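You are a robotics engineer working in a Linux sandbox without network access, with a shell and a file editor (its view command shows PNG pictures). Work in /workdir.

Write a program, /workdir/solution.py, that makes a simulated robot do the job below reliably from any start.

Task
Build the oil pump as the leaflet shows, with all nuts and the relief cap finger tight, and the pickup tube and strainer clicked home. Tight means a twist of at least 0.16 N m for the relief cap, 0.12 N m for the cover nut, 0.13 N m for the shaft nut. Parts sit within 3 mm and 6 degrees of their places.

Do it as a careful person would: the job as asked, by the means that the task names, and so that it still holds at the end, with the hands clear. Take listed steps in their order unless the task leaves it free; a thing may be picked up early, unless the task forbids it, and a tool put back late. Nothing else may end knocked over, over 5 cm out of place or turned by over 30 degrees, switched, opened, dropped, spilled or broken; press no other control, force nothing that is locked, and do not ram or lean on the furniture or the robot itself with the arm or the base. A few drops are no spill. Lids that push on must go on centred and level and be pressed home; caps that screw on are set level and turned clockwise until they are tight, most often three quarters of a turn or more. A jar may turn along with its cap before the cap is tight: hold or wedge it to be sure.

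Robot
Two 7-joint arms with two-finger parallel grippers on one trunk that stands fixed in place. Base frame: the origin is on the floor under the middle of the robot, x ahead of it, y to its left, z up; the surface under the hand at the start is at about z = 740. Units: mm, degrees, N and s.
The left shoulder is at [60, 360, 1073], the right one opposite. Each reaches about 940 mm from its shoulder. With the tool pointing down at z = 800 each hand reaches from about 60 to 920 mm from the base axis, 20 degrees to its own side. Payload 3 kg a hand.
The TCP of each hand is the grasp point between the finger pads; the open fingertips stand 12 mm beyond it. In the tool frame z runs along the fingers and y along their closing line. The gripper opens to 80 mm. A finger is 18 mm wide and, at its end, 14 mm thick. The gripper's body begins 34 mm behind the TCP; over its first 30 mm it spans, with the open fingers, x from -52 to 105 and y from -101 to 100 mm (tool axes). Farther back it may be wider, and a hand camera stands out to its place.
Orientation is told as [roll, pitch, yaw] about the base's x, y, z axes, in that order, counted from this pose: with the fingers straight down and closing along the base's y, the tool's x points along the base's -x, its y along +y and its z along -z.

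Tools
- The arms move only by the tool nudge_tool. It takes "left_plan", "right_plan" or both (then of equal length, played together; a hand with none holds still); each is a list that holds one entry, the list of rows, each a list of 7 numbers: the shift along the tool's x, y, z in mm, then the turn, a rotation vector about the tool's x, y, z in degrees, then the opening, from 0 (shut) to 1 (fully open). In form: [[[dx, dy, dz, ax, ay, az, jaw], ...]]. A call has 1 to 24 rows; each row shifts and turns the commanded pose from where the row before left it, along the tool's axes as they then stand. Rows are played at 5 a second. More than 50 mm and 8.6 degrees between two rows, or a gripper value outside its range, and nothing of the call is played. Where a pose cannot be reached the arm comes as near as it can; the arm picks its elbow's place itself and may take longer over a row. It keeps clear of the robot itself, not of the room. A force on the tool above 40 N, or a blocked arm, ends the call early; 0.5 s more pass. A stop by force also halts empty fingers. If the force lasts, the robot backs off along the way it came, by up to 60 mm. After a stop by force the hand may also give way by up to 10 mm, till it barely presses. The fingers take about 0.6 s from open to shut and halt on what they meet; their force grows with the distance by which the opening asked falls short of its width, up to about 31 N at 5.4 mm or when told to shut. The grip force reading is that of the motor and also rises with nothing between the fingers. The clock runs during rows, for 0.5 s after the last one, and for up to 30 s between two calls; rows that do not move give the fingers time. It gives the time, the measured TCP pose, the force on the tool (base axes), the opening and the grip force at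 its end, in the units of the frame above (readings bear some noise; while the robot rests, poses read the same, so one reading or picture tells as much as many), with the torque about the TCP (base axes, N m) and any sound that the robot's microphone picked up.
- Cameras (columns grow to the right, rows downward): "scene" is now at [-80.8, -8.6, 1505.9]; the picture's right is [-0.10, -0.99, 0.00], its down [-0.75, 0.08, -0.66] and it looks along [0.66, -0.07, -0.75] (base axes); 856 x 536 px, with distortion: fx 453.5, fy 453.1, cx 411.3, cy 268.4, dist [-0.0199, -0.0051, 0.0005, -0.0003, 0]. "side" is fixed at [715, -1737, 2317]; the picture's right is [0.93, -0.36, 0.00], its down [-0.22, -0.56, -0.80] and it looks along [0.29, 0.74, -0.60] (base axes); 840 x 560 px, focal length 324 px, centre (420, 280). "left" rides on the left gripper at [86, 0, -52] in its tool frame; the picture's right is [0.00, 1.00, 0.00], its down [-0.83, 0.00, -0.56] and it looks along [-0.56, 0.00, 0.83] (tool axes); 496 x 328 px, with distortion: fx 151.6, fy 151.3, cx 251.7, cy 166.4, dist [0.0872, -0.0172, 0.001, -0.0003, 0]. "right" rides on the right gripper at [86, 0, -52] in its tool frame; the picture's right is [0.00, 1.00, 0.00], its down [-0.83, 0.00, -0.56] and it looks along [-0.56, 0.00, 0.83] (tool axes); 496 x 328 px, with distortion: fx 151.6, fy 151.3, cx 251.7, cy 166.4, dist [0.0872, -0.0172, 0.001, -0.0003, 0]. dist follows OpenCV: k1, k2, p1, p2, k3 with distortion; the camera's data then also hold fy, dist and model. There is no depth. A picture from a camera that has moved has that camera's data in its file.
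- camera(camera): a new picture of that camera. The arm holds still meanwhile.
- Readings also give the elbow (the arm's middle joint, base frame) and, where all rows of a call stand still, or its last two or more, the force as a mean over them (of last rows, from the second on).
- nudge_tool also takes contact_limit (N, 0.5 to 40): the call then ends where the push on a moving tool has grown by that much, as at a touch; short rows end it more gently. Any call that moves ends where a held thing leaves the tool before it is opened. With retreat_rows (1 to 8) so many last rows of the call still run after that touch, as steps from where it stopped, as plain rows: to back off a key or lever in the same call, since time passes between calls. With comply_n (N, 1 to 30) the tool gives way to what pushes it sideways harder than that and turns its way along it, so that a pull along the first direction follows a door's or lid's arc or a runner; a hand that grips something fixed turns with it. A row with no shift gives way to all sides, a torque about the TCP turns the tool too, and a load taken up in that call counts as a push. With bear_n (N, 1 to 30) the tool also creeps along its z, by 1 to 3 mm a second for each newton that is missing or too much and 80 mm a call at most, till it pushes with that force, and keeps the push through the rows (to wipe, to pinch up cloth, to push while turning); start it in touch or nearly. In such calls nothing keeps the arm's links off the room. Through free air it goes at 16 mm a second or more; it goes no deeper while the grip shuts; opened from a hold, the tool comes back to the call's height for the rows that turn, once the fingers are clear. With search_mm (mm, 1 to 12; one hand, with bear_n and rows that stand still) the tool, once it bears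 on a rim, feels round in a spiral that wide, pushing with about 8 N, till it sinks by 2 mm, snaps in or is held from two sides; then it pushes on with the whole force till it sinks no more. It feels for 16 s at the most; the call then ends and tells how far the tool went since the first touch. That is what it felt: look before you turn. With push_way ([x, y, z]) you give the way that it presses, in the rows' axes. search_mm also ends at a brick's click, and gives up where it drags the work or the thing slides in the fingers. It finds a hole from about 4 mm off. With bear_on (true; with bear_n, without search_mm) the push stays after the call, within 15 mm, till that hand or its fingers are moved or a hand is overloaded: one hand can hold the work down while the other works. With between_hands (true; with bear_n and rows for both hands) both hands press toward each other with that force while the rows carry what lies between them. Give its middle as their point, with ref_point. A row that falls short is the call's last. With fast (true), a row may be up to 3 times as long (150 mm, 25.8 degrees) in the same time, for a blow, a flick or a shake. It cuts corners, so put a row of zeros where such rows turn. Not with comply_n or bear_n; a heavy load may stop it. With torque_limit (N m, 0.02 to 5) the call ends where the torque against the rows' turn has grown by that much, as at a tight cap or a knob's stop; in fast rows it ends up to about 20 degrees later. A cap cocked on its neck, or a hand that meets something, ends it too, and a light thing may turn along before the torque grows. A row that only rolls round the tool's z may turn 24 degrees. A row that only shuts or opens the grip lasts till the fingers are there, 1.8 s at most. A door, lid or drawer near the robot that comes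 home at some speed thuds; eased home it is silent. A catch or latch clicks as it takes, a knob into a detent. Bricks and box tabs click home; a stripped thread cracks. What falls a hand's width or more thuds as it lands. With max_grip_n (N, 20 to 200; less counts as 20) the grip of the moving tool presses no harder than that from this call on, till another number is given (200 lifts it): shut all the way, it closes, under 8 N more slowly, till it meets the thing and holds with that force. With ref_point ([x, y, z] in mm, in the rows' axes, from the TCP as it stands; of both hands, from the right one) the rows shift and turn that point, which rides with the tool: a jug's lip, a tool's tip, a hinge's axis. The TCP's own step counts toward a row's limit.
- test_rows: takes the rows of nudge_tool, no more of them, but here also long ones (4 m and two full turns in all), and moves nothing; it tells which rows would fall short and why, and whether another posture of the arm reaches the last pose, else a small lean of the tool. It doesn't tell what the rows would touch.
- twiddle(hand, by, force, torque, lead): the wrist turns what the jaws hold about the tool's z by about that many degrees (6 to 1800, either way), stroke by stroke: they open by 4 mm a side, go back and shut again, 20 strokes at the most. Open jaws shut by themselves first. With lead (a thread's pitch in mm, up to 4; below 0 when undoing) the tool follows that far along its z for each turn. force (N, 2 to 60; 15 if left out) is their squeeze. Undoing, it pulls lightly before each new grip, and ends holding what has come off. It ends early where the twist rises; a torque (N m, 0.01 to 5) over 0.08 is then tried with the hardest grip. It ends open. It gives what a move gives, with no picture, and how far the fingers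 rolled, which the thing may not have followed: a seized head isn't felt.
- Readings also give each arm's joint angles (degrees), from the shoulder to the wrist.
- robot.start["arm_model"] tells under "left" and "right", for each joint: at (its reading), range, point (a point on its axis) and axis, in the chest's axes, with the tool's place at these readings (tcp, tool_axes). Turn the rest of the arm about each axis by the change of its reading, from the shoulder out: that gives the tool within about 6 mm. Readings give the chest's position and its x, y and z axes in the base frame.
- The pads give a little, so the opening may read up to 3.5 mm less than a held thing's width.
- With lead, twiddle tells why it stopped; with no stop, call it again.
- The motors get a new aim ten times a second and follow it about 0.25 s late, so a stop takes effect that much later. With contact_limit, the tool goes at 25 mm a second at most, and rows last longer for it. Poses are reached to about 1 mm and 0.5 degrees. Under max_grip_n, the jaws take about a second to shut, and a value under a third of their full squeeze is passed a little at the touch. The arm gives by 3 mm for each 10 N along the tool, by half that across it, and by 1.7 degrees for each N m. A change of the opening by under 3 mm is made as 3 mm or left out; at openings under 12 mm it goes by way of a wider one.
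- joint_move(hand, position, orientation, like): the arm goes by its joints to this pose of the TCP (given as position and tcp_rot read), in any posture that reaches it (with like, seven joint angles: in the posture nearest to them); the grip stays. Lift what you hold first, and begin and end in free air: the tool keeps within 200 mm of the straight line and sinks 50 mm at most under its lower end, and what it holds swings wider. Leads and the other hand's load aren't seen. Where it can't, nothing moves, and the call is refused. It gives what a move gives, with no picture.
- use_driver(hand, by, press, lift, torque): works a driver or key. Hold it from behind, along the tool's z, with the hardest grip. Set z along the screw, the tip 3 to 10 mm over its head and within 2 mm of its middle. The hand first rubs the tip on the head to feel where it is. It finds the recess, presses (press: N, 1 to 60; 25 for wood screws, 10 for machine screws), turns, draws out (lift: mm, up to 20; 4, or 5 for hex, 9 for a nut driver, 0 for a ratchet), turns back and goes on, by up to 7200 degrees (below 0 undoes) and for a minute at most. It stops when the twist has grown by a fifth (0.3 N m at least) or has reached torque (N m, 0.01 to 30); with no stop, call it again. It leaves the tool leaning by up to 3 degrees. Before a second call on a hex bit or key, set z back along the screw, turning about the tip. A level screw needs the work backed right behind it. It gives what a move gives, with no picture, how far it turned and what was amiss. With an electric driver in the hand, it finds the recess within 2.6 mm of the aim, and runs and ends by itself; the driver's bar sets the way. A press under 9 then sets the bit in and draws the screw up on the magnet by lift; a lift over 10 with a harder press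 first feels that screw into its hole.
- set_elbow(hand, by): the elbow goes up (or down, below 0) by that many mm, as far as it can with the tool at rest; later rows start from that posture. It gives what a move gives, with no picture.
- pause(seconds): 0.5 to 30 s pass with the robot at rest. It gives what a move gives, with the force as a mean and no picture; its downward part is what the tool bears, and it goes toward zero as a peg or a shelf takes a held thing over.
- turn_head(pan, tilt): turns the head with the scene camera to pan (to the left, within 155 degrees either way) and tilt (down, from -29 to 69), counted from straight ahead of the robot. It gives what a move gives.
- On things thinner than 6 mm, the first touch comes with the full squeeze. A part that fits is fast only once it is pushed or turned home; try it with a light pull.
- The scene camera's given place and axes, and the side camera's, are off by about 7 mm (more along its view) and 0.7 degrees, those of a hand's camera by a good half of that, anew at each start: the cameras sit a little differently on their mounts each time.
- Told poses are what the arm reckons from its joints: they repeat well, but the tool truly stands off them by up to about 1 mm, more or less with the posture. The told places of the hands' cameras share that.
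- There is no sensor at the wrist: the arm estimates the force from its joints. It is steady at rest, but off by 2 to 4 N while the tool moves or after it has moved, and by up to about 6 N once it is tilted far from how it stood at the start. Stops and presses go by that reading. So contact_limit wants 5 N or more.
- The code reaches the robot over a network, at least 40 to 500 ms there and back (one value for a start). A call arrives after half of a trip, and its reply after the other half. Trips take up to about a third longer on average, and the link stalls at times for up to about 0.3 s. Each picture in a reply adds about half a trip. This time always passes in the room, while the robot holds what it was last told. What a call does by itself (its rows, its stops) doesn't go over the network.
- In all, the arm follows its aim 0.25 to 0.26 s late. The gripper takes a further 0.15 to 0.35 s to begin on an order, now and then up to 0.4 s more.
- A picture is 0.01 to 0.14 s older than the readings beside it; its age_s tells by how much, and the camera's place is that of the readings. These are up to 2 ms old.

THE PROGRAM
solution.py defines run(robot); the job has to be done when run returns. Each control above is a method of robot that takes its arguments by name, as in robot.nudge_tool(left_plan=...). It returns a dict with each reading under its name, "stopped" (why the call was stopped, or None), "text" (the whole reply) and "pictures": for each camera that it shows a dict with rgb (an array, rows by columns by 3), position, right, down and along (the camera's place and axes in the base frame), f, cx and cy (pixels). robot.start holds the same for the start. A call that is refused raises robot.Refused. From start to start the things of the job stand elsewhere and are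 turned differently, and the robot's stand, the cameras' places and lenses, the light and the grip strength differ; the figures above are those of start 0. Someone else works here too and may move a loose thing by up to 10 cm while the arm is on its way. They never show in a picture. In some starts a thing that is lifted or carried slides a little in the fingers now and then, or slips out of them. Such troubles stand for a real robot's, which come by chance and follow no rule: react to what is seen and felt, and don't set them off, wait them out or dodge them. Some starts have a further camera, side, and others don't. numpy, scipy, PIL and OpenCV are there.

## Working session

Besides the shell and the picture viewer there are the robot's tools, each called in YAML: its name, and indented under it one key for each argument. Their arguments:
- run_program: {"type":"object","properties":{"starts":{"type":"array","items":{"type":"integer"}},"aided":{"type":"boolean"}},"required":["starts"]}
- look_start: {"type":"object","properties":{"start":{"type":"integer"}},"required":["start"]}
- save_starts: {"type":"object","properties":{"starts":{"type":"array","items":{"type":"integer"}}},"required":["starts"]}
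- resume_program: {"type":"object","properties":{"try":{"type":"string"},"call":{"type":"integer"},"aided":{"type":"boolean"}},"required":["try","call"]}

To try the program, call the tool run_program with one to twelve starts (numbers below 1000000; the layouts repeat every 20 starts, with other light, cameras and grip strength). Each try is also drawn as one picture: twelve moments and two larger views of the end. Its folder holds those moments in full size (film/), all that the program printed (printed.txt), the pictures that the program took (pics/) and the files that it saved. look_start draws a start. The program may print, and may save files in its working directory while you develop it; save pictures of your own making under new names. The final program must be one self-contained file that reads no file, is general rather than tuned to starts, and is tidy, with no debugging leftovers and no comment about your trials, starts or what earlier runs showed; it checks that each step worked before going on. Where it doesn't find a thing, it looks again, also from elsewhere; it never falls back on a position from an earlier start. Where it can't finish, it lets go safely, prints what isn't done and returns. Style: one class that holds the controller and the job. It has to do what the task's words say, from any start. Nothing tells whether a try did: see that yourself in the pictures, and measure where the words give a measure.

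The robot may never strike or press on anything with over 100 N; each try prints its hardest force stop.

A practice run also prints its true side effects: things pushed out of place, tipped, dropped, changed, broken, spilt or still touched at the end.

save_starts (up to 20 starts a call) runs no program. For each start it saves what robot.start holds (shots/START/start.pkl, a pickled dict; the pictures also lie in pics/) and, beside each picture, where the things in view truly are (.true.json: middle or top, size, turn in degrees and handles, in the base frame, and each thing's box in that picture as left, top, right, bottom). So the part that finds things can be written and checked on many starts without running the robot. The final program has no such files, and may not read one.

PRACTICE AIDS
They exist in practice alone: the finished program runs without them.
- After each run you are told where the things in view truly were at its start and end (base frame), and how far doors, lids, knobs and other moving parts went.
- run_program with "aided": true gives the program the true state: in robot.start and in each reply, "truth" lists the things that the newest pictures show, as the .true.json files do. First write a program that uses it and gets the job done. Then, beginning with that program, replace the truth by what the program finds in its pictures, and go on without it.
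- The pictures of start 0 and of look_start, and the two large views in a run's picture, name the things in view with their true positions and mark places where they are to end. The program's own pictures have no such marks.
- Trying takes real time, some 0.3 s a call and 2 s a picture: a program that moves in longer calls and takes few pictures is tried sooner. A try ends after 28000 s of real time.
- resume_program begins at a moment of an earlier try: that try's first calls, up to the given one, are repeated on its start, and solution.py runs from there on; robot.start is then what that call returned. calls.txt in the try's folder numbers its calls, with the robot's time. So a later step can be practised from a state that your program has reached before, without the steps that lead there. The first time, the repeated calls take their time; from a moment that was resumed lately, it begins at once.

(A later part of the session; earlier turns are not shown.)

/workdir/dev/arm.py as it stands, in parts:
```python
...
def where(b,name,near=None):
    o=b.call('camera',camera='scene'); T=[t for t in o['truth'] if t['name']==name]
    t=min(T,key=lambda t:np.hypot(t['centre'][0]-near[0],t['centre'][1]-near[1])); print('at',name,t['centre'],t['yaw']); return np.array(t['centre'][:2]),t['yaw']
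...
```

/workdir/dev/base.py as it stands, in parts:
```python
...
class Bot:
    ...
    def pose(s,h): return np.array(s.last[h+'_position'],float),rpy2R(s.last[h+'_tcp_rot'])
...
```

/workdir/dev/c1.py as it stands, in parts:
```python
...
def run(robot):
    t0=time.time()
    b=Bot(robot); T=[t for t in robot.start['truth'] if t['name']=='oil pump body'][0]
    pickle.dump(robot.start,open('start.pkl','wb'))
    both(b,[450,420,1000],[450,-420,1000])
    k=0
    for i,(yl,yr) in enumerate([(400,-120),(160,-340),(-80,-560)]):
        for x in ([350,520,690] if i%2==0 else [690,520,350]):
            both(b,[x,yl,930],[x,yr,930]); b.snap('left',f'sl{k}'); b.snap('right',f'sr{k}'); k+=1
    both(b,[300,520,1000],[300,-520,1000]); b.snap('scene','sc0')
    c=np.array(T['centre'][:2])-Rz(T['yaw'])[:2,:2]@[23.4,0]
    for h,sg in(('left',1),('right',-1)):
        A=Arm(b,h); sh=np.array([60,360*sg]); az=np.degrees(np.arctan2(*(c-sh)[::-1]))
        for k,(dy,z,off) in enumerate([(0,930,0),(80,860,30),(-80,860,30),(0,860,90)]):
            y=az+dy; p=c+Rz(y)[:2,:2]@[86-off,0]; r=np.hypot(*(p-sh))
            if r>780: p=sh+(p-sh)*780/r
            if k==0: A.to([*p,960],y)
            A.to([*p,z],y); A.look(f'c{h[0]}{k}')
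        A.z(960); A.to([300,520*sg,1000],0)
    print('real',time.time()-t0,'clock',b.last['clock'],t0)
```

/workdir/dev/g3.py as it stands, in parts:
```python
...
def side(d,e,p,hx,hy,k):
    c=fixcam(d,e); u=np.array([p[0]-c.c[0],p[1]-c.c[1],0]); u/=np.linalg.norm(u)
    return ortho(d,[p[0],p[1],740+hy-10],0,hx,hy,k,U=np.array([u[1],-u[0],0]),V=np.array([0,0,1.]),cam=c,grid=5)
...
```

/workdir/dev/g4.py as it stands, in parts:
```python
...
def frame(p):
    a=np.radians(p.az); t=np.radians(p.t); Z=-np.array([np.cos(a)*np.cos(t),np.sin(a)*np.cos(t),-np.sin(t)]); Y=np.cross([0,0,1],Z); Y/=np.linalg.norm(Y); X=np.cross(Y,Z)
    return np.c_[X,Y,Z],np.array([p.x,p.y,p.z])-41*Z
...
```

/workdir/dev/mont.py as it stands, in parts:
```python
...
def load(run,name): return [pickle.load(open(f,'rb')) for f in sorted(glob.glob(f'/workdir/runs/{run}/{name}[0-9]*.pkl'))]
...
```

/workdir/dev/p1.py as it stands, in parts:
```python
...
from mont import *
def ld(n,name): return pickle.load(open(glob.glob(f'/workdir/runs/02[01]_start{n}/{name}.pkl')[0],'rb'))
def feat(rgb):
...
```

View /workdir/v/a.png

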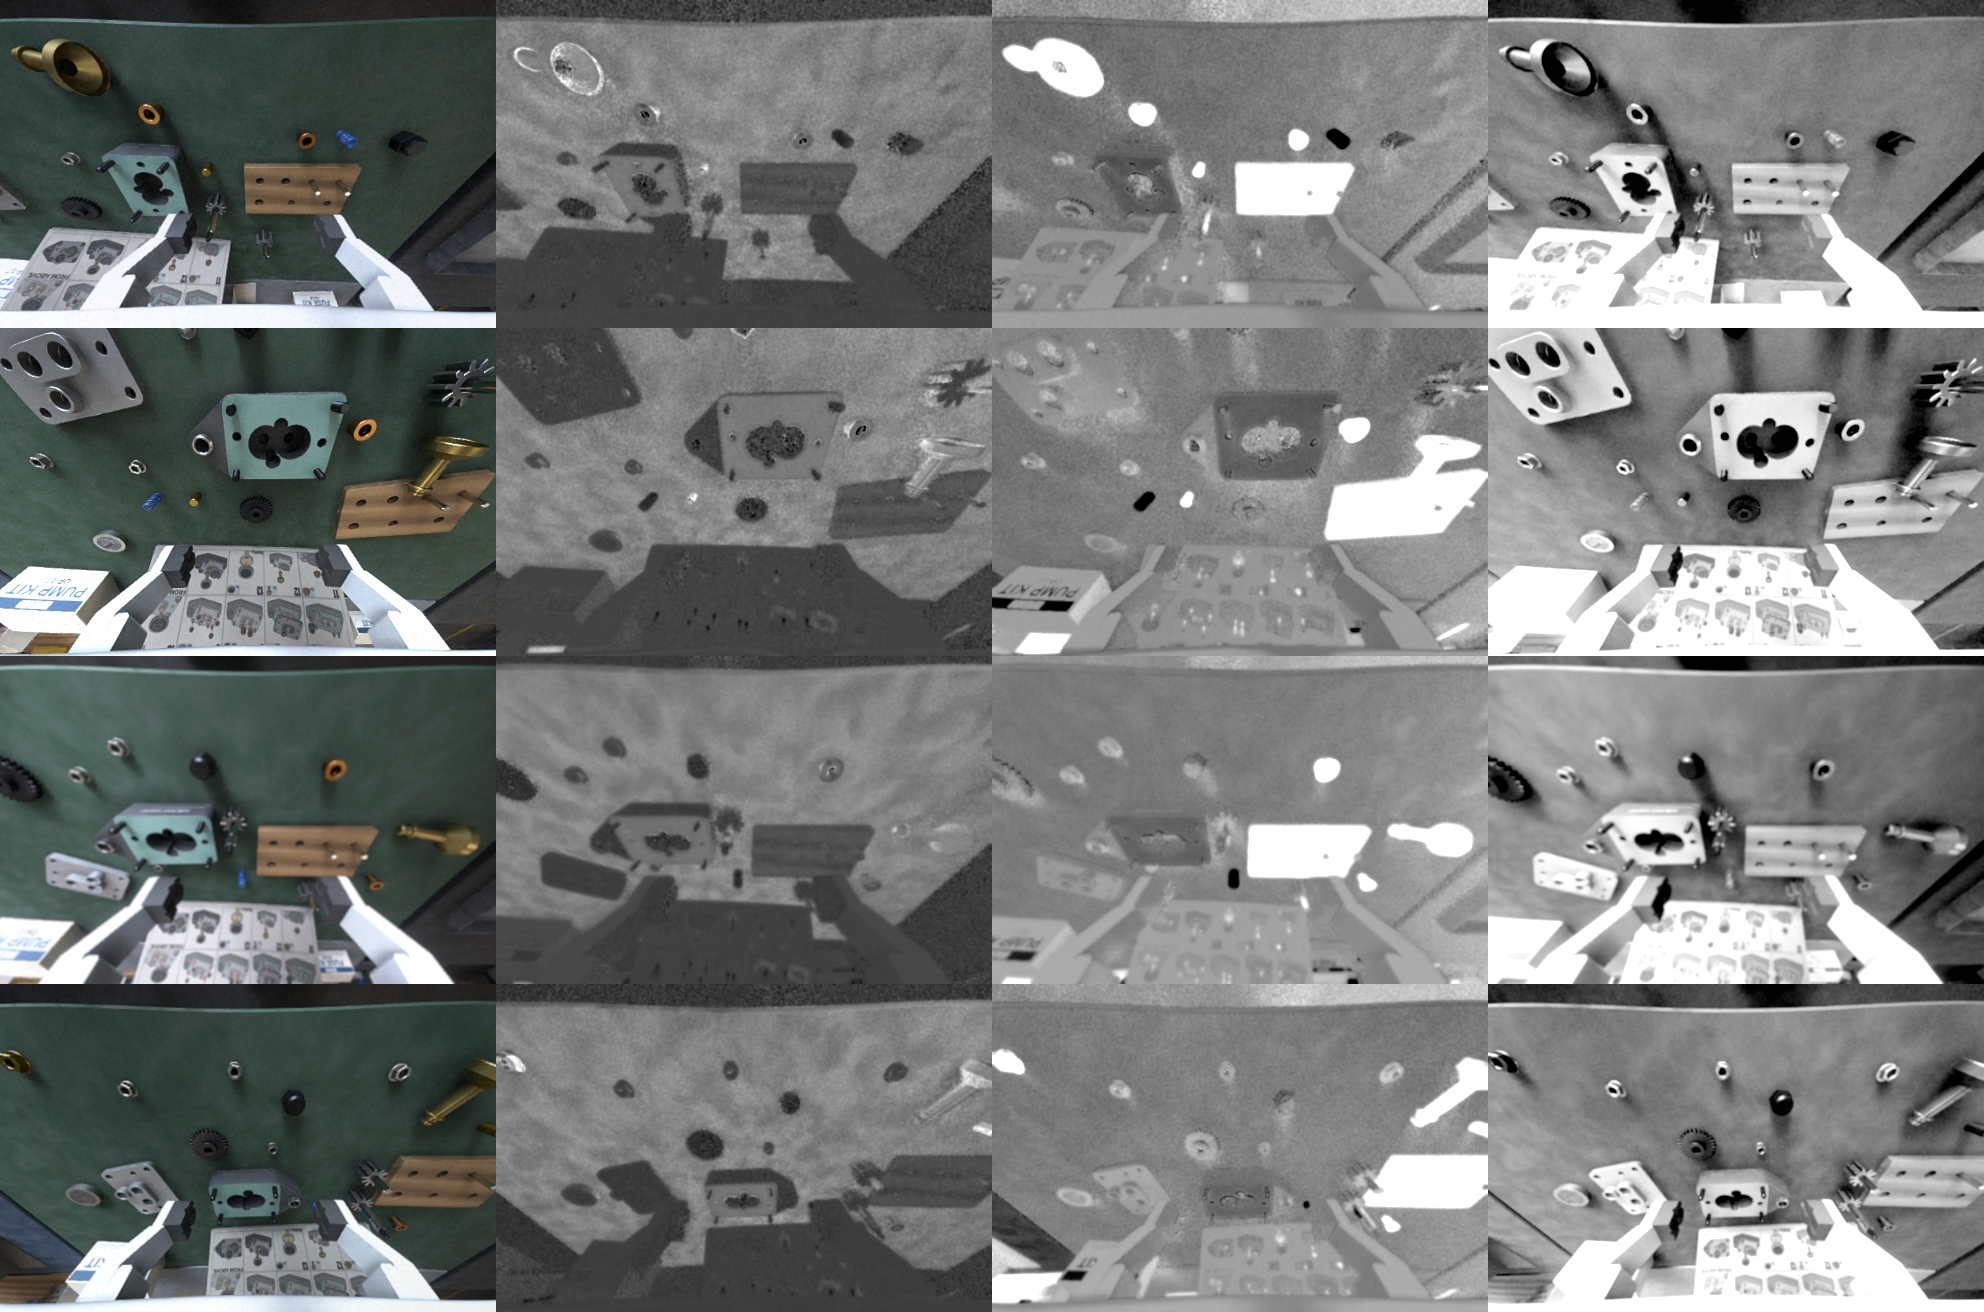

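```bash
mkdir -p /workdir/src; cd /workdir; cat > src/10_geom.py <<'E'
"""Builds the oil pump of the leaflet from the parts that lie on the bench.

Lengths are in mm, angles in degrees, forces in N; places are in the robot's base frame
unless a name or comment says otherwise.
"""
import itertools
from types import SimpleNamespace as Record

import cv2
import numpy as np
from scipy import ndimage
from scipy.spatial.transform import Rotation

TABLE = 740.0
UP = np.array([0.0, 0.0, 1.0])
HANDS = ("left", "right")


# --------------------------------------------------------------------------- geometry

def turned(vector):
    """The rotation matrix of a rotation vector."""
    return cv2.Rodrigues(np.radians(np.asarray(vector, float)))[0]


def turn_between(a, b):
    """The rotation vector, in the axes of a, that turns orientation a into b."""
    return Rotation.from_matrix(a.T @ b).as_rotvec(degrees=True)


def about_z(angle):
    return turned([0, 0, angle])


def tool_axes(yaw, pitch=0.0, roll=0.0):
    """The tool's axes as columns. A pitch below 0 swings the fingers away from the camera."""
    return about_z(yaw) @ turned([0, pitch, 0]) @ turned([roll, 0, 0]) @ np.diag([-1.0, 1.0, -1.0])


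def heading(angle):
    """Level unit vectors at these angles."""
    a = np.radians(angle)
    return np.stack([np.cos(a), np.sin(a), np.zeros_like(a)], -1)


def bearing(vector):
    return float(np.degrees(np.arctan2(vector[1], vector[0])))


def wrap(angle, period=360.0):
    return (angle + period / 2) % period - period / 2


def apart(a, b):
    """The level distance of two places."""
    return float(np.hypot(a[0] - b[0], a[1] - b[1]))


def at_height(place, z):
    return np.array([place[0], place[1], z], float)


def placed(pose, points):
    """Points given in the frame (x, y, yaw) of a thing, in the base frame."""
    return np.asarray(points, float) @ about_z(pose[2]).T + [pose[0], pose[1], 0.0]

E
cat > src/20_pic.py <<'E'

# --------------------------------------------------------------------------- pictures

def make_view(picture, tool=None):
    """A picture with its camera and its colour maps; tool gives the axes of a hand that bears it."""
    rgb = picture["rgb"].astype(np.float32)
    view = Record(rgb=rgb, tool=tool,
                  told_place=np.array(picture["position"], float),
                  told_axes=np.array([picture["right"], picture["down"], picture["along"]], float),
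                  focal=np.array([picture["f"], picture.get("fy", picture["f"])]),
                  centre=np.array([picture["cx"], picture["cy"]]),
                  dist=np.array(picture.get("dist", np.zeros(5)), float),
                  clear=np.ones(rgb.shape[:2], np.float32))
    view.place, view.axes = view.told_place, view.told_axes
    return view


def remount(view, error):
    """Corrects a hand camera for its mounting error (shift and turn in the tool's axes)."""
    view.place = view.told_place + view.tool @ error[:3]
    view.axes = view.told_axes @ turned(view.tool @ error[3:]).T


def project(view, points):
    """The pixels of points; points behind or far beside the camera land outside the picture."""
    local = (np.asarray(points, float) - view.place) @ view.axes.T
    depth = np.maximum(local[..., 2], 1e-3)
    x, y = local[..., 0] / depth, local[..., 1] / depth
    r2 = np.minimum(x * x + y * y, 4.0)
    k1, k2, p1, p2, k3 = view.dist
    gain = 1 + r2 * (k1 + r2 * (k2 + r2 * k3))
    bent = np.stack([x * gain + 2 * p1 * x * y + p2 * (r2 + 2 * x * x),
                     y * gain + p1 * (r2 + 2 * y * y) + 2 * p2 * x * y], -1)
    return np.clip(bent * view.focal + view.centre, -3000, 3000)


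def sample(image, pixels, outside=0.0):
    """The image's values at pixels of any shape."""
    flat = pixels.reshape(-1, 2).astype(np.float32)
    grid = np.resize(flat, (len(flat) // 1024 + 1, 1024, 2))
    values = cv2.remap(image, grid, None, cv2.INTER_LINEAR, borderValue=(outside,) * 4)
    return values.reshape(-1, *image.shape[2:])[:len(flat)].reshape(pixels.shape[:-1] + image.shape[2:])


def level_grid(centre, half_x, half_y, step, z):
    """Points on a level grid, indexed by x, then y."""
    xs, ys = np.arange(-half_x, half_x + step / 2, step), np.arange(-half_y, half_y + step / 2, step)
    return np.stack(np.broadcast_arrays(centre[0] + xs[:, None], centre[1] + ys[None], z), -1)


def ramp(value, zero, one):
    return np.clip((value - zero) / (one - zero), 0, 1).astype(np.float32)


def add_colour_maps(view):
    """Adds the maps that tell the materials apart; all are relative to the bench's own colour."""
    logs = np.log(cv2.GaussianBlur(view.rgb, (0, 0), 0.7) + 6)
    red, green, blue = logs[..., 0], logs[..., 1], logs[..., 2]
    greenness, warmth, light = green - (red + blue) / 2, red - blue, logs.mean(-1)
    bench = (greenness > 0.09) & (np.abs(warmth + 0.1) < 0.25)
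    if bench.mean() < 0.02:
        bench = greenness >= np.quantile(greenness, 0.9)
    view.bench_colour = np.median(view.rgb[bench], 0)
    view.green = greenness / np.median(greenness[bench])
    view.warm = warmth - np.median(warmth[bench])
    view.light = light - np.median(light[bench])
    view.orange = red - green - np.median((red - green)[bench])
    view.teal = ramp(view.green, 0.35, 0.6) * ramp(view.light, 0.3, 0.55) * ramp(view.warm, 0.1, 0.0) * ramp(view.warm, -0.5, -0.35)
    view.thing = np.maximum.reduce([ramp(view.green, 0.75, 0.35), ramp(view.warm, 0.25, 0.5),
                                    ramp(view.warm, -0.2, -0.45), ramp(view.light, 0.45, 0.75)])
    return view


def circle(x, y, z, radius, count=24):
    """An outline: rows of place, outward direction and tangent."""
    out = heading(np.arange(count) * 360.0 / count)
    return np.stack([[x, y, z] + radius * out, out, np.cross(UP, out)], 1)


def rectangle(half_x, half_y, z, corner, step=6.0):
    """The straight parts of a rounded rectangle's outline."""
    rows = []
    for angle, (reach, half) in zip((0, 90, 180, 270), ((half_x, half_y), (half_y, half_x)) * 2):
        out, along = heading(angle), heading(angle + 90)
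        rows += [(reach * out + s * along + z * UP, out, along)
                 for s in np.linspace(corner - half, half - corner, int(2 * (half - corner) / step) + 1)]
    return np.array(rows)


def hole(*arguments):
    """A circle whose inside is the empty side."""
    return circle(*arguments) * [[1], [-1], [1]]


def outline_at(pose, outline):
    moved = outline @ about_z(pose[2]).T
    moved[:, 0, :2] += pose[:2]
    return moved


def find_edges(view, image, outline, reach):
    """Where, across each point of an outline, the image falls most steeply outward.

    Returns the edge's pixels, its normals in the picture and how far the image falls per pixel.
    """
    pixels = project(view, outline[:, 0])
    along = project(view, outline[:, 0] + 0.1 * outline[:, 2]) - pixels
    normals = along[:, ::-1] * [1, -1] / (np.linalg.norm(along, axis=1, keepdims=True) + 1e-9)
    outward = project(view, outline[:, 0] + 0.1 * outline[:, 1]) - pixels
    normals *= np.sign((normals * outward).sum(1, keepdims=True))
    steps = np.arange(-reach - 2, reach + 2.01, 0.25)
    across = pixels[:, None] + steps[:, None] * normals[:, None]
    profile = sample(image, across)
    fall, steps = (profile[:, :-6] - profile[:, 6:]) / 1.5, steps[3:-3]
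    best = np.argmax(fall * np.exp(-0.5 * (steps / reach) ** 2), 1)
    peak = np.take_along_axis(fall, best[:, None], 1)
    near = np.abs(steps - steps[best, None]) < 1.6
    weights = np.maximum(fall - 0.6 * peak, 0) * near + 1e-9 * near
    offset = (weights * steps).sum(1) / weights.sum(1)
    seen = sample(view.clear, across[:, ::4]).min(1) > 0.99
    return pixels + offset[:, None] * normals, normals, np.where(seen, peak[:, 0], np.nan)


def fit_outlines(views, images, outlines, start, spread, reaches, contrast):
    """Finds the parameters for which outlines(parameters), one for each view, lie on the images' edges.

    spread is how far each parameter is expected to be off. Returns the parameters and the share
    of the visible outline that found its edge.
    """
    start, spread = np.array(start, float), np.array(spread, float)
    found = start.copy()

    def misses(parameters):
        return np.concatenate([((project(view, outline[:, 0]) - pixels) * normals).sum(1) for
                               view, outline, (pixels, normals, _) in zip(views, outlines(parameters), edges)])

    for reach in reaches:
        edges = [find_edges(*row, reach) for row in zip(views, images, outlines(found))]
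        fall = np.concatenate([edge[2] for edge in edges])
        trust = ramp(np.nan_to_num(fall), 0.3 * contrast, contrast)
        miss = misses(found)
        slope = np.stack([(misses(found + 0.01 * step) - miss) / 0.01 for step in np.diag(spread)], 1)
        change = np.zeros(len(found))
        for width in (reach, reach / 2, reach / 4, reach / 4):
            weight = trust / (1 + ((miss + slope @ change) / width) ** 2) / 0.5 ** 2
            change = -np.linalg.solve(slope.T * weight @ slope + np.eye(len(found)),
                                      slope.T * weight @ miss + (found - start) / spread)
        found += change * spread
    on_edge = (np.abs(misses(found)) < 1.0) & (trust > 0.3)
    return found, on_edge.sum() / max(np.isfinite(fall).sum(), 0.3 * len(fall))

E
cat > src/30_body.py <<'E'

# --------------------------------------------------------------------------- the pump's body
# Its frame has the origin in the middle of the gasket and x toward the relief valve.

FACE = 780.3
DOWEL_HOLES = ((-54.0, 0.0), (54.0, -9.0))
STUDS = ((57.0, 39.0), (-57.0, -39.0), (-57.0, 39.0), (57.0, -39.0))
LONG_SHAFT, SHORT_SHAFT = (-17.5, 0.0), (17.5, 0.0)
RELIEF, PORT = (98.0, 0.0), (15.0, 33.0)
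CAVITY = ((*LONG_SHAFT, 21.8), (*SHORT_SHAFT, 21.8), (6.0, 24.2, 10.0), (0.0, -21.4, 8.0))


def in_cavity(points, margin=0.0):
    return np.any([np.hypot(points[..., 0] - x, points[..., 1] - y) < r + margin for x, y, r in CAVITY], 0)


def gasket_outline():
    cavity = np.concatenate([hole(x, y, FACE, r, int(2 * r)) for x, y, r in CAVITY])
    cavity = cavity[~in_cavity(cavity[:, 0] - 2.5 * cavity[:, 1], 0.0) | True]
    rim = [row for row in cavity if sum(apart(row[0], c) < c[2] + 2.5 for c in CAVITY) == 1]
    return np.concatenate([rectangle(69.6, 51.4, FACE, 10), rim] + [hole(*h, FACE, 5.3, 10) for h in DOWEL_HOLES])


GASKET = gasket_outline()


def gasket_image(view):
    return (view.rgb[..., 1] - 0.7 * view.rgb[..., 0]) / view.bench_colour[1]


def find_gasket(view):
    """The rough pose of the body from one picture, and how well it matches; (None, 0) if not seen."""
    grid = level_grid((600, -50), 400, 650, 2.0, FACE)
    teal = sample(view.teal, project(view, grid))
    count, labels, stats, _ = cv2.connectedComponentsWithStats((teal > 0.5).astype(np.uint8))
    if count < 2:
        return None, 0.0
    middle = grid[labels == 1 + np.argmax(stats[1:, cv2.CC_STAT_AREA])].mean(0)
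    points = level_grid((0, 0), 84, 66, 3.0, FACE).reshape(-1, 3)
    inside = (np.abs(points[:, 0]) < 69.6) & (np.abs(points[:, 1]) < 51.4) & ~in_cavity(points)
    for x, y in DOWEL_HOLES + STUDS:
        inside &= np.hypot(points[:, 0] - x, points[:, 1] - y) > 5.3
    template = (inside - inside.mean()) / inside.std()

    def match(pose):
        seen = sample(view.teal, project(view, placed(pose, points)))
        return np.mean(template * seen) / (seen.std() + 0.02)

    rough = max(((*middle[:2], yaw) for yaw in range(0, 180, 5)), key=match)
    poses = [climb(match, np.add(rough, (0, 0, half)), (3, 3, 2), 3) for half in (0, 180)]
    return max(poses, key=lambda pose: pose[1])


def climb(score, start, steps, halvings):
    """Pattern search for the highest score; returns the parameters and their score."""
    best, steps = np.array(start, float), np.array(steps, float)
    top = score(best)
    for _ in range(halvings):
        for _ in range(12):
            value, trial = max(((score(best + step), best + step) for step in np.vstack([np.diag(steps), -np.diag(steps)])),
                               key=lambda pair: pair[0])
            if value <= top:
                break
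            top, best = value, trial
        steps /= 2
    return best, top


def calibrate(views, body):
    """The mounting error of a hand's camera and the body's pose, from several views of the gasket."""
    def outlines(parameters):
        for view in views:
            remount(view, parameters[3:])
        return [outline_at(parameters[:3], GASKET)] * len(views)

    found, share = fit_outlines(views, [gasket_image(view) for view in views], outlines, [*body, 0, 0, 0, 0, 0, 0],
                                [10, 10, 3, 4, 4, 4, 0.5, 0.5, 0.5], (12, 9, 6, 4, 3, 2, 2), 0.08)
    return found[3:], found[:3], share

E
cat > dev/t.py <<'E'
import glob,pickle,sys,time
for f in sorted(glob.glob('/workdir/src/[1-8]*.py')): exec(compile(open(f).read(),f,'exec'))
np.set_printoptions(precision=2,suppress=True,linewidth=200)
def ld(n,name): return pickle.load(open(glob.glob(f'/workdir/runs/02[01]_start{n}/{name}.pkl')[0],'rb'))
def V(d): return add_colour_maps(make_view(d,d['tcp'][1] if d.get('tcp') else None))
def tbody(T):
    t=[t for t in T if t['name']=='oil pump body'][0]; return np.r_[np.array(t['centre'][:2])-23.4*heading(t['yaw'])[:2],t['yaw']]
def mont(ims,cols,out='/workdir/v/a.png'):
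    ims=[np.clip(i*255 if i.ndim==2 else i,0,255).astype(np.uint8) for i in ims]; ims=[i[...,None].repeat(3,2) if i.ndim==2 else i for i in ims]
    while len(ims)%cols: ims.append(ims[0]*0)
    cv2.imwrite(out,np.vstack([np.hstack(ims[j:j+cols]) for j in range(0,len(ims),cols)])[...,::-1])
def gam(rgb,g=.7): return 255*(np.clip(rgb,0,255)/255)**g
E
cat > dev/p2.py <<'E'
exec(open('/workdir/dev/t.py').read())
cal={}
for n in range(20,40):
    st=ld(n,'start'); tb=tbody(st['truth']); t0=time.time()
    p,s=find_gasket(V(ld(n,'sc0'))); o=f'{n} sc {(p-tb)[:2].round()} {wrap(p[2]-tb[2]):.0f} {s:.2f}'
    for h in 'lr':
        vs=[V(ld(n,f'c{h}{k}')) for k in range(4)]
        p,s=find_gasket(vs[0]); e,b,sh=calibrate(vs,p); cal[n,h]=e,b
        o+=f' | {s:.2f} {np.r_[(b-tb)[:2],wrap(b[2]-tb[2])].round(1)} {e.round(1)} {sh:.2f}'
    print(o)
pickle.dump(cal,open('/workdir/dev/cal.pkl','wb'))
E
python3 dev/p2.py
```

```text
20 sc [-14.  15.] 0 0.81 | 0.69 [-0.1 -0.7  0.8] [ 2.8 -2.3 -1.6 -0.  -0.3 -0.5] 0.97 | 0.73 [-0.9 -0.2  0.3] [-0.4  0.1  1.1 -0.3  0.   0.1] 0.98
21 sc [3. 8.] 1 0.78 | 0.76 [1.1 0.6 0.4] [-5.1 -0.2  3.5  0.4 -0.4 -0.1] 0.98 | 0.64 [ 0.9 -0.   0.1] [-5.3 -1.7  1.5 -0.2 -0.3 -0.6] 0.96
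22 sc [-192. -564.] 92 0.33 | 0.70 [ 0.2 -0.6  0.1] [-2.3  5.   7.4  0.5 -0.4  0.3] 0.95 | 0.75 [-0.1 -0.6 -0. ] [-0.3 -1.6  4.7  0.7  0.1 -0.2] 0.96
23 sc [-9. 11.] 0 0.82 | 0.69 [ 0.4 -0.8  0.4] [-0.1  0.3 -1.6  0.1  0.1  0.1] 0.96 | 0.69 [ 0.4 -0.1  0.2] [ 2.2  2.3 -3.4 -0.2  0.3  0.2] 0.97
24 sc [  7. -14.] 0 0.80 | 0.82 [-0.7  0.4  0.1] [ 1.4  1.   2.  -0.2 -0.1  0.2] 0.94 | 0.68 [-0.1 -0.3  0.6] [ 0.4  0.3 -3.8  0.4 -0.2 -0.2] 0.94
25 sc [-3.  7.] 0 0.81 | 0.70 [-0.3  0.9  0.4] [ 4.8 -0.9 -7.8 -0.1  0.2 -0.1] 0.98 | 0.65 [-0.4 -0.1  0.4] [-6.3 -3.8 -0.5 -0.2 -0.1 -0.1] 0.93
26 sc [-205. -517.] -100 0.31 | 0.68 [ 0.5 -1.3  0.3] [ 1.   5.3 -4.   0.3 -0.2  0.1] 0.95 | 0.73 [ 0.3 -0.6  0.6] [-4.3  1.2  3.2  0.4 -0.1 -0.1] 0.95
27 sc [-3. 15.] 2 0.85 | 0.75 [ 0.6 -0.4  0. ] [ 3.3  3.3  1.7 -0.2  0.2  0.3] 0.97 | 0.75 [ 0.2 -0.5 -0.1] [ 0.7 -1.8  1.4 -0.2 -0.3  0.4] 0.93
28 sc [-5.  4.] 0 0.84 | 0.68 [  1.1   0.8 179.9] [-3.9 -4.1  2.6  0.3 -0.7 -0.2] 0.71 | 0.71 [ 0.7 -0.1 -0.4] [-2.1  3.8 -1.5  0.   0.3 -0.1] 0.98
29 sc [-6. -3.] -0 0.86 | 0.73 [-0.1  0.3 -0.5] [ 2.4  4.1 -1.3 -0.   0.1 -0.2] 0.97 | 0.69 [ 0.7  0.4 -0.2] [-1.4  0.6 -0.7 -0.3  0.1 -0.2] 0.97
30 sc [-13.   7.] 0 0.77 | 0.83 [ 0.6 -0.4 -0.1] [-2.7  0.8  3.9 -0.3 -0.5  0.6] 0.97 | 0.82 [0.3 0.1 0.5] [ 0.5  4.4  1.  -0.2  0.4 -0.6] 0.96
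31 sc [-258. -533.] 122 0.14 | 0.81 [ 1.2 -0.4  0.2] [-5.2  2.7  6.   0.5 -0.4 -0.5] 0.94 | 0.65 [ 0.8 -0.4  0.2] [-6.4  1.1 10.  -0.1 -0.4  0.2] 0.96
32 sc [-18.  -4.] -1 0.73 | 0.67 [-2.  -0.8  0.2] [ 0.9 -3.1 -3.3  0.   0.2  0.1] 0.93 | 0.67 [-1.1  0.5 -0.1] [ 2.   3.4 -5.  -0.2  0.2 -0.1] 0.96
33 sc [ 18. -10.] 0 0.79 | 0.72 [-0.4  0.2 -0. ] [-4.9  2.2  7.1 -0.1  0.3 -0. ] 0.95 | 0.74 [-0.2 -0.  -0.2] [-1.1 -0.8 -0.1 -0.3  0.2 -0.1] 0.97
34 sc [  50. -550.] 174 0.33 | 0.48 [   0.3 -529.2   74.5] [24.7 14.3 -5.1 -0.1 -1.4 -0.1] 0.16 | 0.74 [ 0.2 -0.1  0.1] [ 2.2 -1.2 -3.8 -0.2  0.5 -0.2] 0.95
35 sc [ 8. -9.] 0 0.81 | 0.74 [-1.   0.2  0. ] [ 2.4 -0.2  0.4 -0.1 -0.2 -0.3] 0.95 | 0.74 [-1.1  0.2  0.2] [-0.5  1.7  0.2 -0.5  0.5 -0.4] 0.95
36 sc [ 6. -2.] 1 0.82 | 0.74 [-1.1  0.4  0.8] [ 2.7  2.  -3.2 -0.1 -0.3  0.2] 0.93 | 0.75 [-1.   0.6  0.2] [ 2.  -1.5 -0.9 -0.3 -0.1  0.4] 0.96
37 sc [ 9. -2.] 0 0.84 | 0.71 [-0.7  1.3 -0.2] [ 1.1  8.4 -6.2 -0.1 -0.3  0.2] 0.96 | 0.71 [-0.4  1.6  0.5] [-2.2  2.7  6.5 -0.3  0.3 -0.8] 0.93
38 sc [-264. -378.] -72 0.41 | 0.78 [-0.  -0.2  0.3] [-1.1  2.2  3.6  0.4 -0.  -0.6] 0.96 | 0.73 [ 0.3 -0.8  0.2] [ 3.8 -0.7  1.4  0.1  0.5  0.1] 0.97
39 sc [-295. -389.] 27 0.04 | 0.79 [ 0.  -0.1  0.5] [ 2.6 -1.4  0.8 -0.1 -0.4 -0.7] 0.95 | 0.72 [ 0.  -0.2 -0. ] [-3.2 -1.9 -1.   0.   0.  -0.2] 0.95
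```

```bash
cd /workdir; cat > dev/p3.py <<'E'
exec(open('/workdir/dev/t.py').read())
ims=[]
for n,nm in[(28,'cl0'),(34,'cl0'),(31,'cr2'),(33,'cl1')]:
    v=V(ld(n,nm)); ims+=[gam(v.rgb),v.teal,v.thing]
mont(ims,3)
E
python3 dev/p3.py
```

```text
(no output)
```

View /workdir/v/a.png

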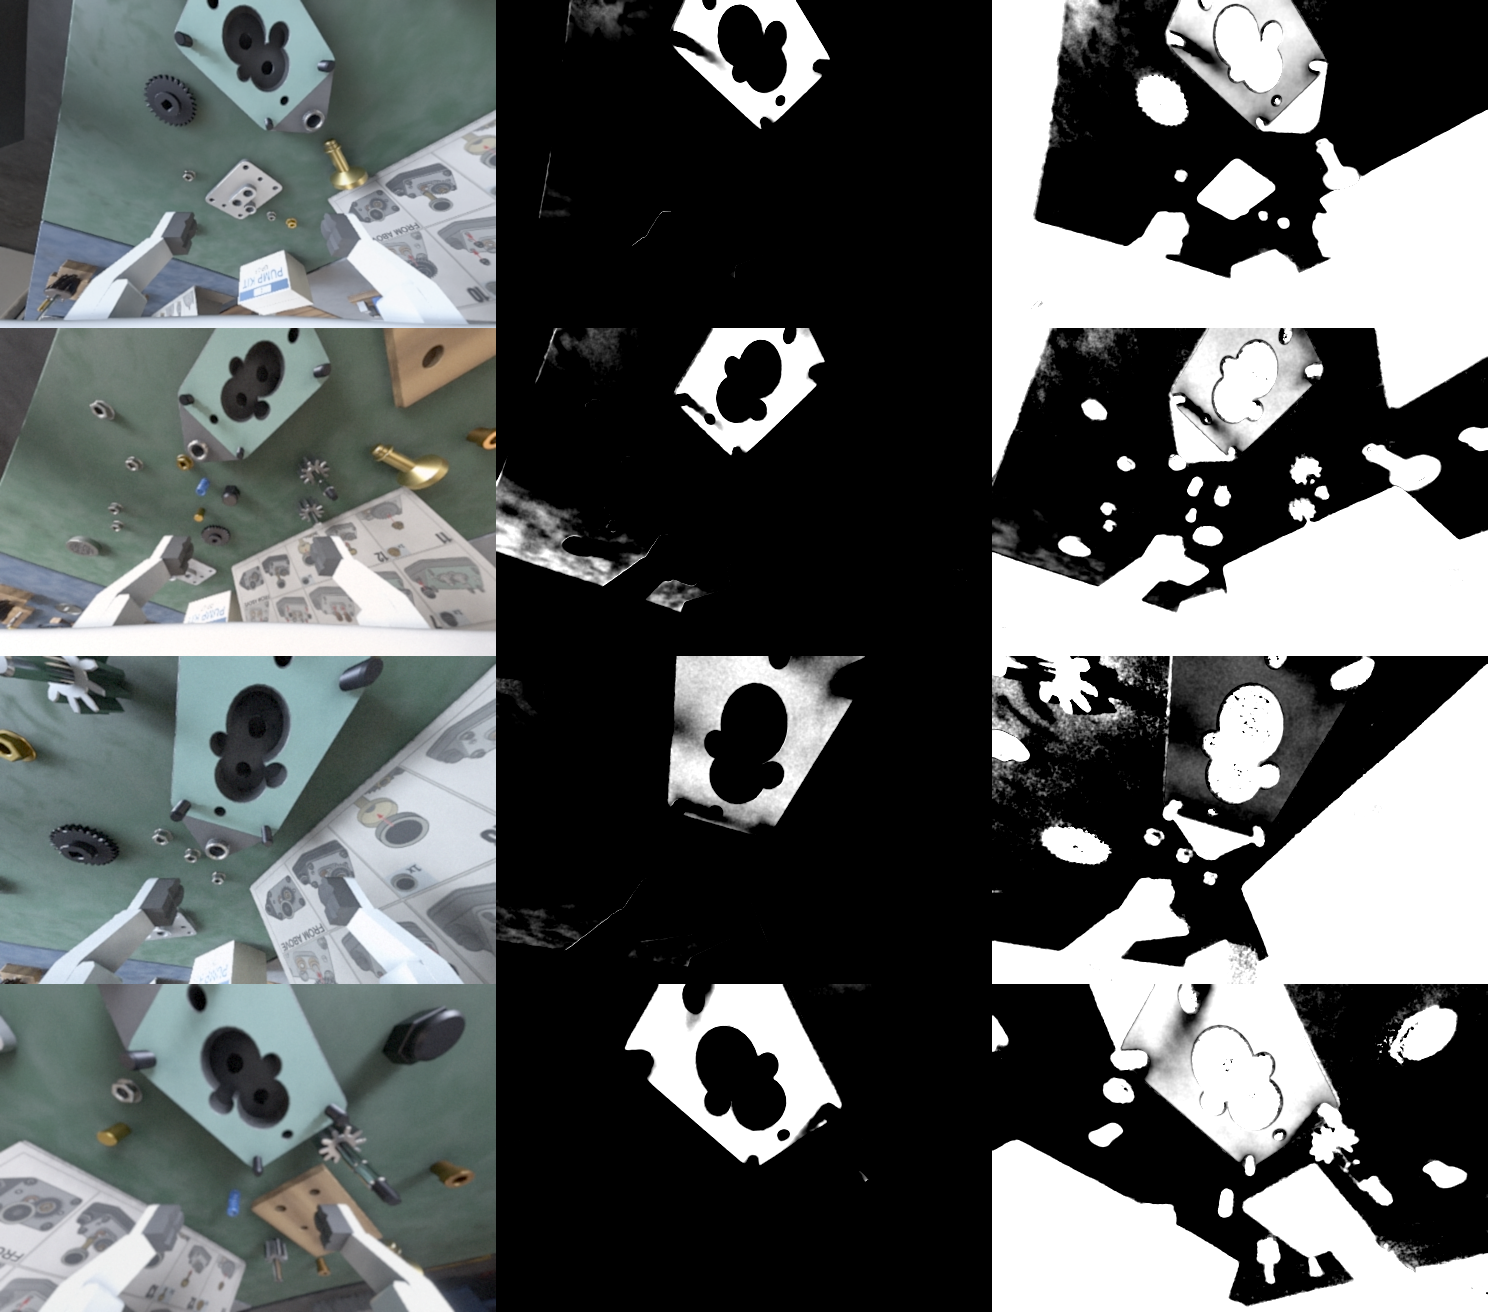

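```bash
cd /workdir; python3 - <<'E'
s=open('src/30_body.py').read()
a=s.index('def find_gasket'); b=s.index('def calibrate')
new='''def gasket_pattern(points):
    inside = (np.abs(points[..., 0]) < 69.6) & (np.abs(points[..., 1]) < 51.4)
    holes = np.any([np.hypot(points[..., 0] - x, points[..., 1] - y) < 5.3 for x, y in DOWEL_HOLES + STUDS], 0)
    return np.where(inside, np.where(in_cavity(points) | holes, -0.3, 1.0), 0.0)


def find_gasket(view, centre, half):
    """The rough pose of the body, but for half a turn, and how well it matches the picture."""
    grid = level_grid(centre, *half, 3.0, FACE)
    image = np.minimum(sample(gasket_image(view), project(view, grid), 0.5), 1.6)
    return find_pattern(image, grid, gasket_pattern, (81, 63), range(0, 180, 4), 0.05)


'''
s=s[:a]+new+s[b:]
s=s.replace('''    cavity = cavity[~in_cavity(cavity[:, 0] - 2.5 * cavity[:, 1], 0.0) | True]\n''','')
s=s.replace('''    found, share = fit_outlines(views, [gasket_image(view) for view in views], outlines, [*body, 0, 0, 0, 0, 0, 0],
                                [10, 10, 3, 4, 4, 4, 0.5, 0.5, 0.5], (12, 9, 6, 4, 3, 2, 2), 0.08)
''','''    images = [gasket_image(view) for view in views]
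    fits = [fit_outlines(views, images, outlines, [*np.add(body, (0, 0, half)), 0, 0, 0, 0, 0, 0],
                         [10, 10, 3, 4, 4, 4, 0.5, 0.5, 0.5], (12, 9, 6, 4, 3, 2, 2), 0.08) for half in (0, 180)]
    found, share = max(fits, key=lambda fit: fit[1])
''')
open('src/30_body.py','w').write(s)
s=open('src/20_pic.py').read()
s=s.replace('''def circle(''','''def find_pattern(image, grid, pattern, half, yaws, noise):
    """The pose (x, y, yaw) at which a pattern best correlates with an image over a level grid."""
    step = grid[1, 0, 0] - grid[0, 0, 0]
    radius = step * np.ceil(np.hypot(*half) / step)
    offsets = level_grid((0, 0), radius, radius, step, 0.0)
    image, best = image.astype(np.float32), (None, -1.0)
    for yaw in yaws:
        own = offsets @ about_z(yaw)
        window = ((np.abs(own[..., 0]) <= half[0]) & (np.abs(own[..., 1]) <= half[1])).astype(np.float32)
        window /= window.sum()
        values = pattern(own)
        values = values - (values * window).sum()
        kernel = values * window / np.sqrt((values ** 2 * window).sum())
        variance = cv2.filter2D(image ** 2, -1, window) - cv2.filter2D(image, -1, window) ** 2
        match = cv2.filter2D(image, -1, kernel.astype(np.float32)) / np.sqrt(np.maximum(variance, 0) + noise ** 2)
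        if match.max() > best[1]:
            best = np.array([*grid.reshape(-1, 3)[match.argmax(), :2], yaw]), float(match.max())
    return best


def circle(''',1)
open('src/20_pic.py','w').write(s)
E
cat > dev/p2.py <<'E'
exec(open('/workdir/dev/t.py').read())
cal={}
for n in range(20,40):
    st=ld(n,'start'); tb=tbody(st['truth']); t0=time.time()
    p0,s=find_gasket(V(st['pictures']['scene']),(600,-50),(390,600)); o=f'{n} sc {(p0-tb)[:2].round()} {wrap(p0[2]-tb[2],180):.0f} {s:.2f} {time.time()-t0:.1f}s'
    for h in 'lr':
        vs=[V(ld(n,f'c{h}{k}')) for k in range(4)]
        p,s=find_gasket(vs[3],p0,(150,150)); e,b,sh=calibrate(vs,p); cal[n,h]=e,b
        o+=f' | {s:.2f} {np.r_[(b-tb)[:2],wrap(b[2]-tb[2])].round(1)} {sh:.2f}'
    print(o)
pickle.dump(cal,open('/workdir/dev/cal.pkl','wb'))
E
python3 dev/p2.py
cat >> dev/t.py <<'E'
CAL=pickle.load(open('/workdir/dev/cal.pkl','rb'))
def survey(n,ks=range(9)):
    vs=[]
    for h in 'lr':
        for k in ks:
            v=V(ld(n,f's{h}{k}')); remount(v,CAL[n,h][0]); vs.append(v)
    return vs
def truths(n):
    T={}
    for nm in ['sc0']+[f's{h}{k}' for h in 'lr' for k in range(9)]:
        for t in ld(n,nm)['truth']: T[t['name'],round(t['centre'][0]/8),round(t['centre'][1]/8)]=t
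    o=[]
    for t in T.values():
        if not any(u['name']==t['name'] and apart(u['centre'],t['centre'])<5 for u in o): o.append(t)
    return o
def top(im): return im[::-1,::-1]
E
cat > dev/p4.py <<'E'
exec(open('/workdir/dev/t.py').read())
ims=[]
for n in (33,34):
    vs=survey(n); 
    for z in (748,772):
        g=level_grid((590,-100),330,560,1.2,z); T=[];C=[];W=[]
        for v in vs:
            px=project(v,g); T.append(sample(v.thing,px,1.)); C.append(sample(v.rgb/v.bench_colour*[50,65,58],px)); d=g-v.place
            ok=sample(np.ones_like(v.thing),px); W.append(ok*(np.abs(d[...,2])/np.linalg.norm(d,axis=-1))**16)
        T=np.sort(np.array(T),0); W=np.array(W)+1e-12; C=np.array(C)
        ims+=[top(T[0]),top(gam((C*W[...,None]).sum(0)/W.sum(0)[...,None]))]
mont(ims,2)
E
python3 dev/p4.py
```

```text
20 sc [-15.  14.] 3 0.81 0.5s | 0.80 [-0.1 -0.7  0.8] 0.97 | 0.85 [-0.9 -0.2  0.3] 0.98
21 sc [2. 8.] 2 0.83 0.5s | 0.83 [1.1 0.6 0.4] 0.98 | 0.84 [ 0.9 -0.   0.1] 0.96
22 sc [-3. -1.] 0 0.78 0.5s | 0.71 [ 0.2 -0.6  0.1] 0.95 | 0.76 [-0.1 -0.6 -0. ] 0.96
23 sc [-9. 11.] -1 0.78 0.5s | 0.76 [ 0.4 -0.8  0.4] 0.96 | 0.75 [ 0.4 -0.1  0.2] 0.97
24 sc [  5. -15.] -1 0.81 0.6s | 0.82 [-0.7  0.4  0.1] 0.94 | 0.81 [-0.1 -0.3  0.6] 0.94
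25 sc [-4.  5.] 2 0.77 0.6s | 0.70 [-0.3  0.9  0.4] 0.98 | 0.78 [-0.4 -0.1  0.4] 0.93
26 sc [-14.  -2.] 1 0.76 0.5s | 0.75 [ 0.5 -1.3  0.3] 0.95 | 0.79 [ 0.3 -0.6  0.6] 0.95
27 sc [-3. 16.] 2 0.80 0.5s | 0.78 [ 0.6 -0.4  0. ] 0.97 | 0.80 [ 0.2 -0.5 -0.1] 0.93
28 sc [-6.  3.] 3 0.81 0.6s | 0.80 [ 1.1  0.8 -0.2] 0.97 | 0.79 [ 0.7 -0.1 -0.4] 0.98
29 sc [-7. -2.] -2 0.79 0.5s | 0.77 [-0.1  0.3 -0.5] 0.97 | 0.76 [ 0.7  0.4 -0.2] 0.97
30 sc [-13.   7.] 0 0.77 0.5s | 0.76 [ 0.6 -0.4 -0.1] 0.97 | 0.79 [0.3 0.1 0.5] 0.96
31 sc [ 1. 11.] -2 0.77 0.5s | 0.75 [ 1.2 -0.4  0.2] 0.94 | 0.66 [ 0.8 -0.4  0.2] 0.96
32 sc [-18.  -6.] -2 0.71 0.5s | 0.76 [-2.  -0.8  0.2] 0.93 | 0.74 [-1.2  0.5 -0.1] 0.96
33 sc [ 17. -11.] 2 0.75 0.5s | 0.70 [-0.4  0.2 -0. ] 0.96 | 0.77 [-0.2 -0.  -0.2] 0.97
34 sc [14. -7.] -1 0.79 0.5s | 0.76 [ 0.5 -0.4 -0. ] 0.96 | 0.77 [ 0.2 -0.1  0.1] 0.95
35 sc [ 7. -7.] -1 0.78 0.5s | 0.80 [-1.   0.2  0. ] 0.95 | 0.79 [-1.1  0.2  0.2] 0.95
36 sc [ 5. -2.] 0 0.82 0.5s | 0.81 [-1.1  0.4  0.7] 0.93 | 0.85 [-1.   0.6  0.2] 0.96
37 sc [ 8. -3.] 1 0.85 0.5s | 0.79 [-0.7  1.3 -0.2] 0.96 | 0.77 [-0.4  1.6  0.5] 0.93
38 sc [0. 4.] -1 0.78 0.5s | 0.76 [-0.  -0.2  0.3] 0.96 | 0.78 [ 0.3 -0.8  0.2] 0.97
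39 sc [-11.  -2.] -2 0.81 0.5s | 0.84 [ 0.  -0.1  0.5] 0.95 | 0.81 [ 0.  -0.2 -0. ] 0.95
```

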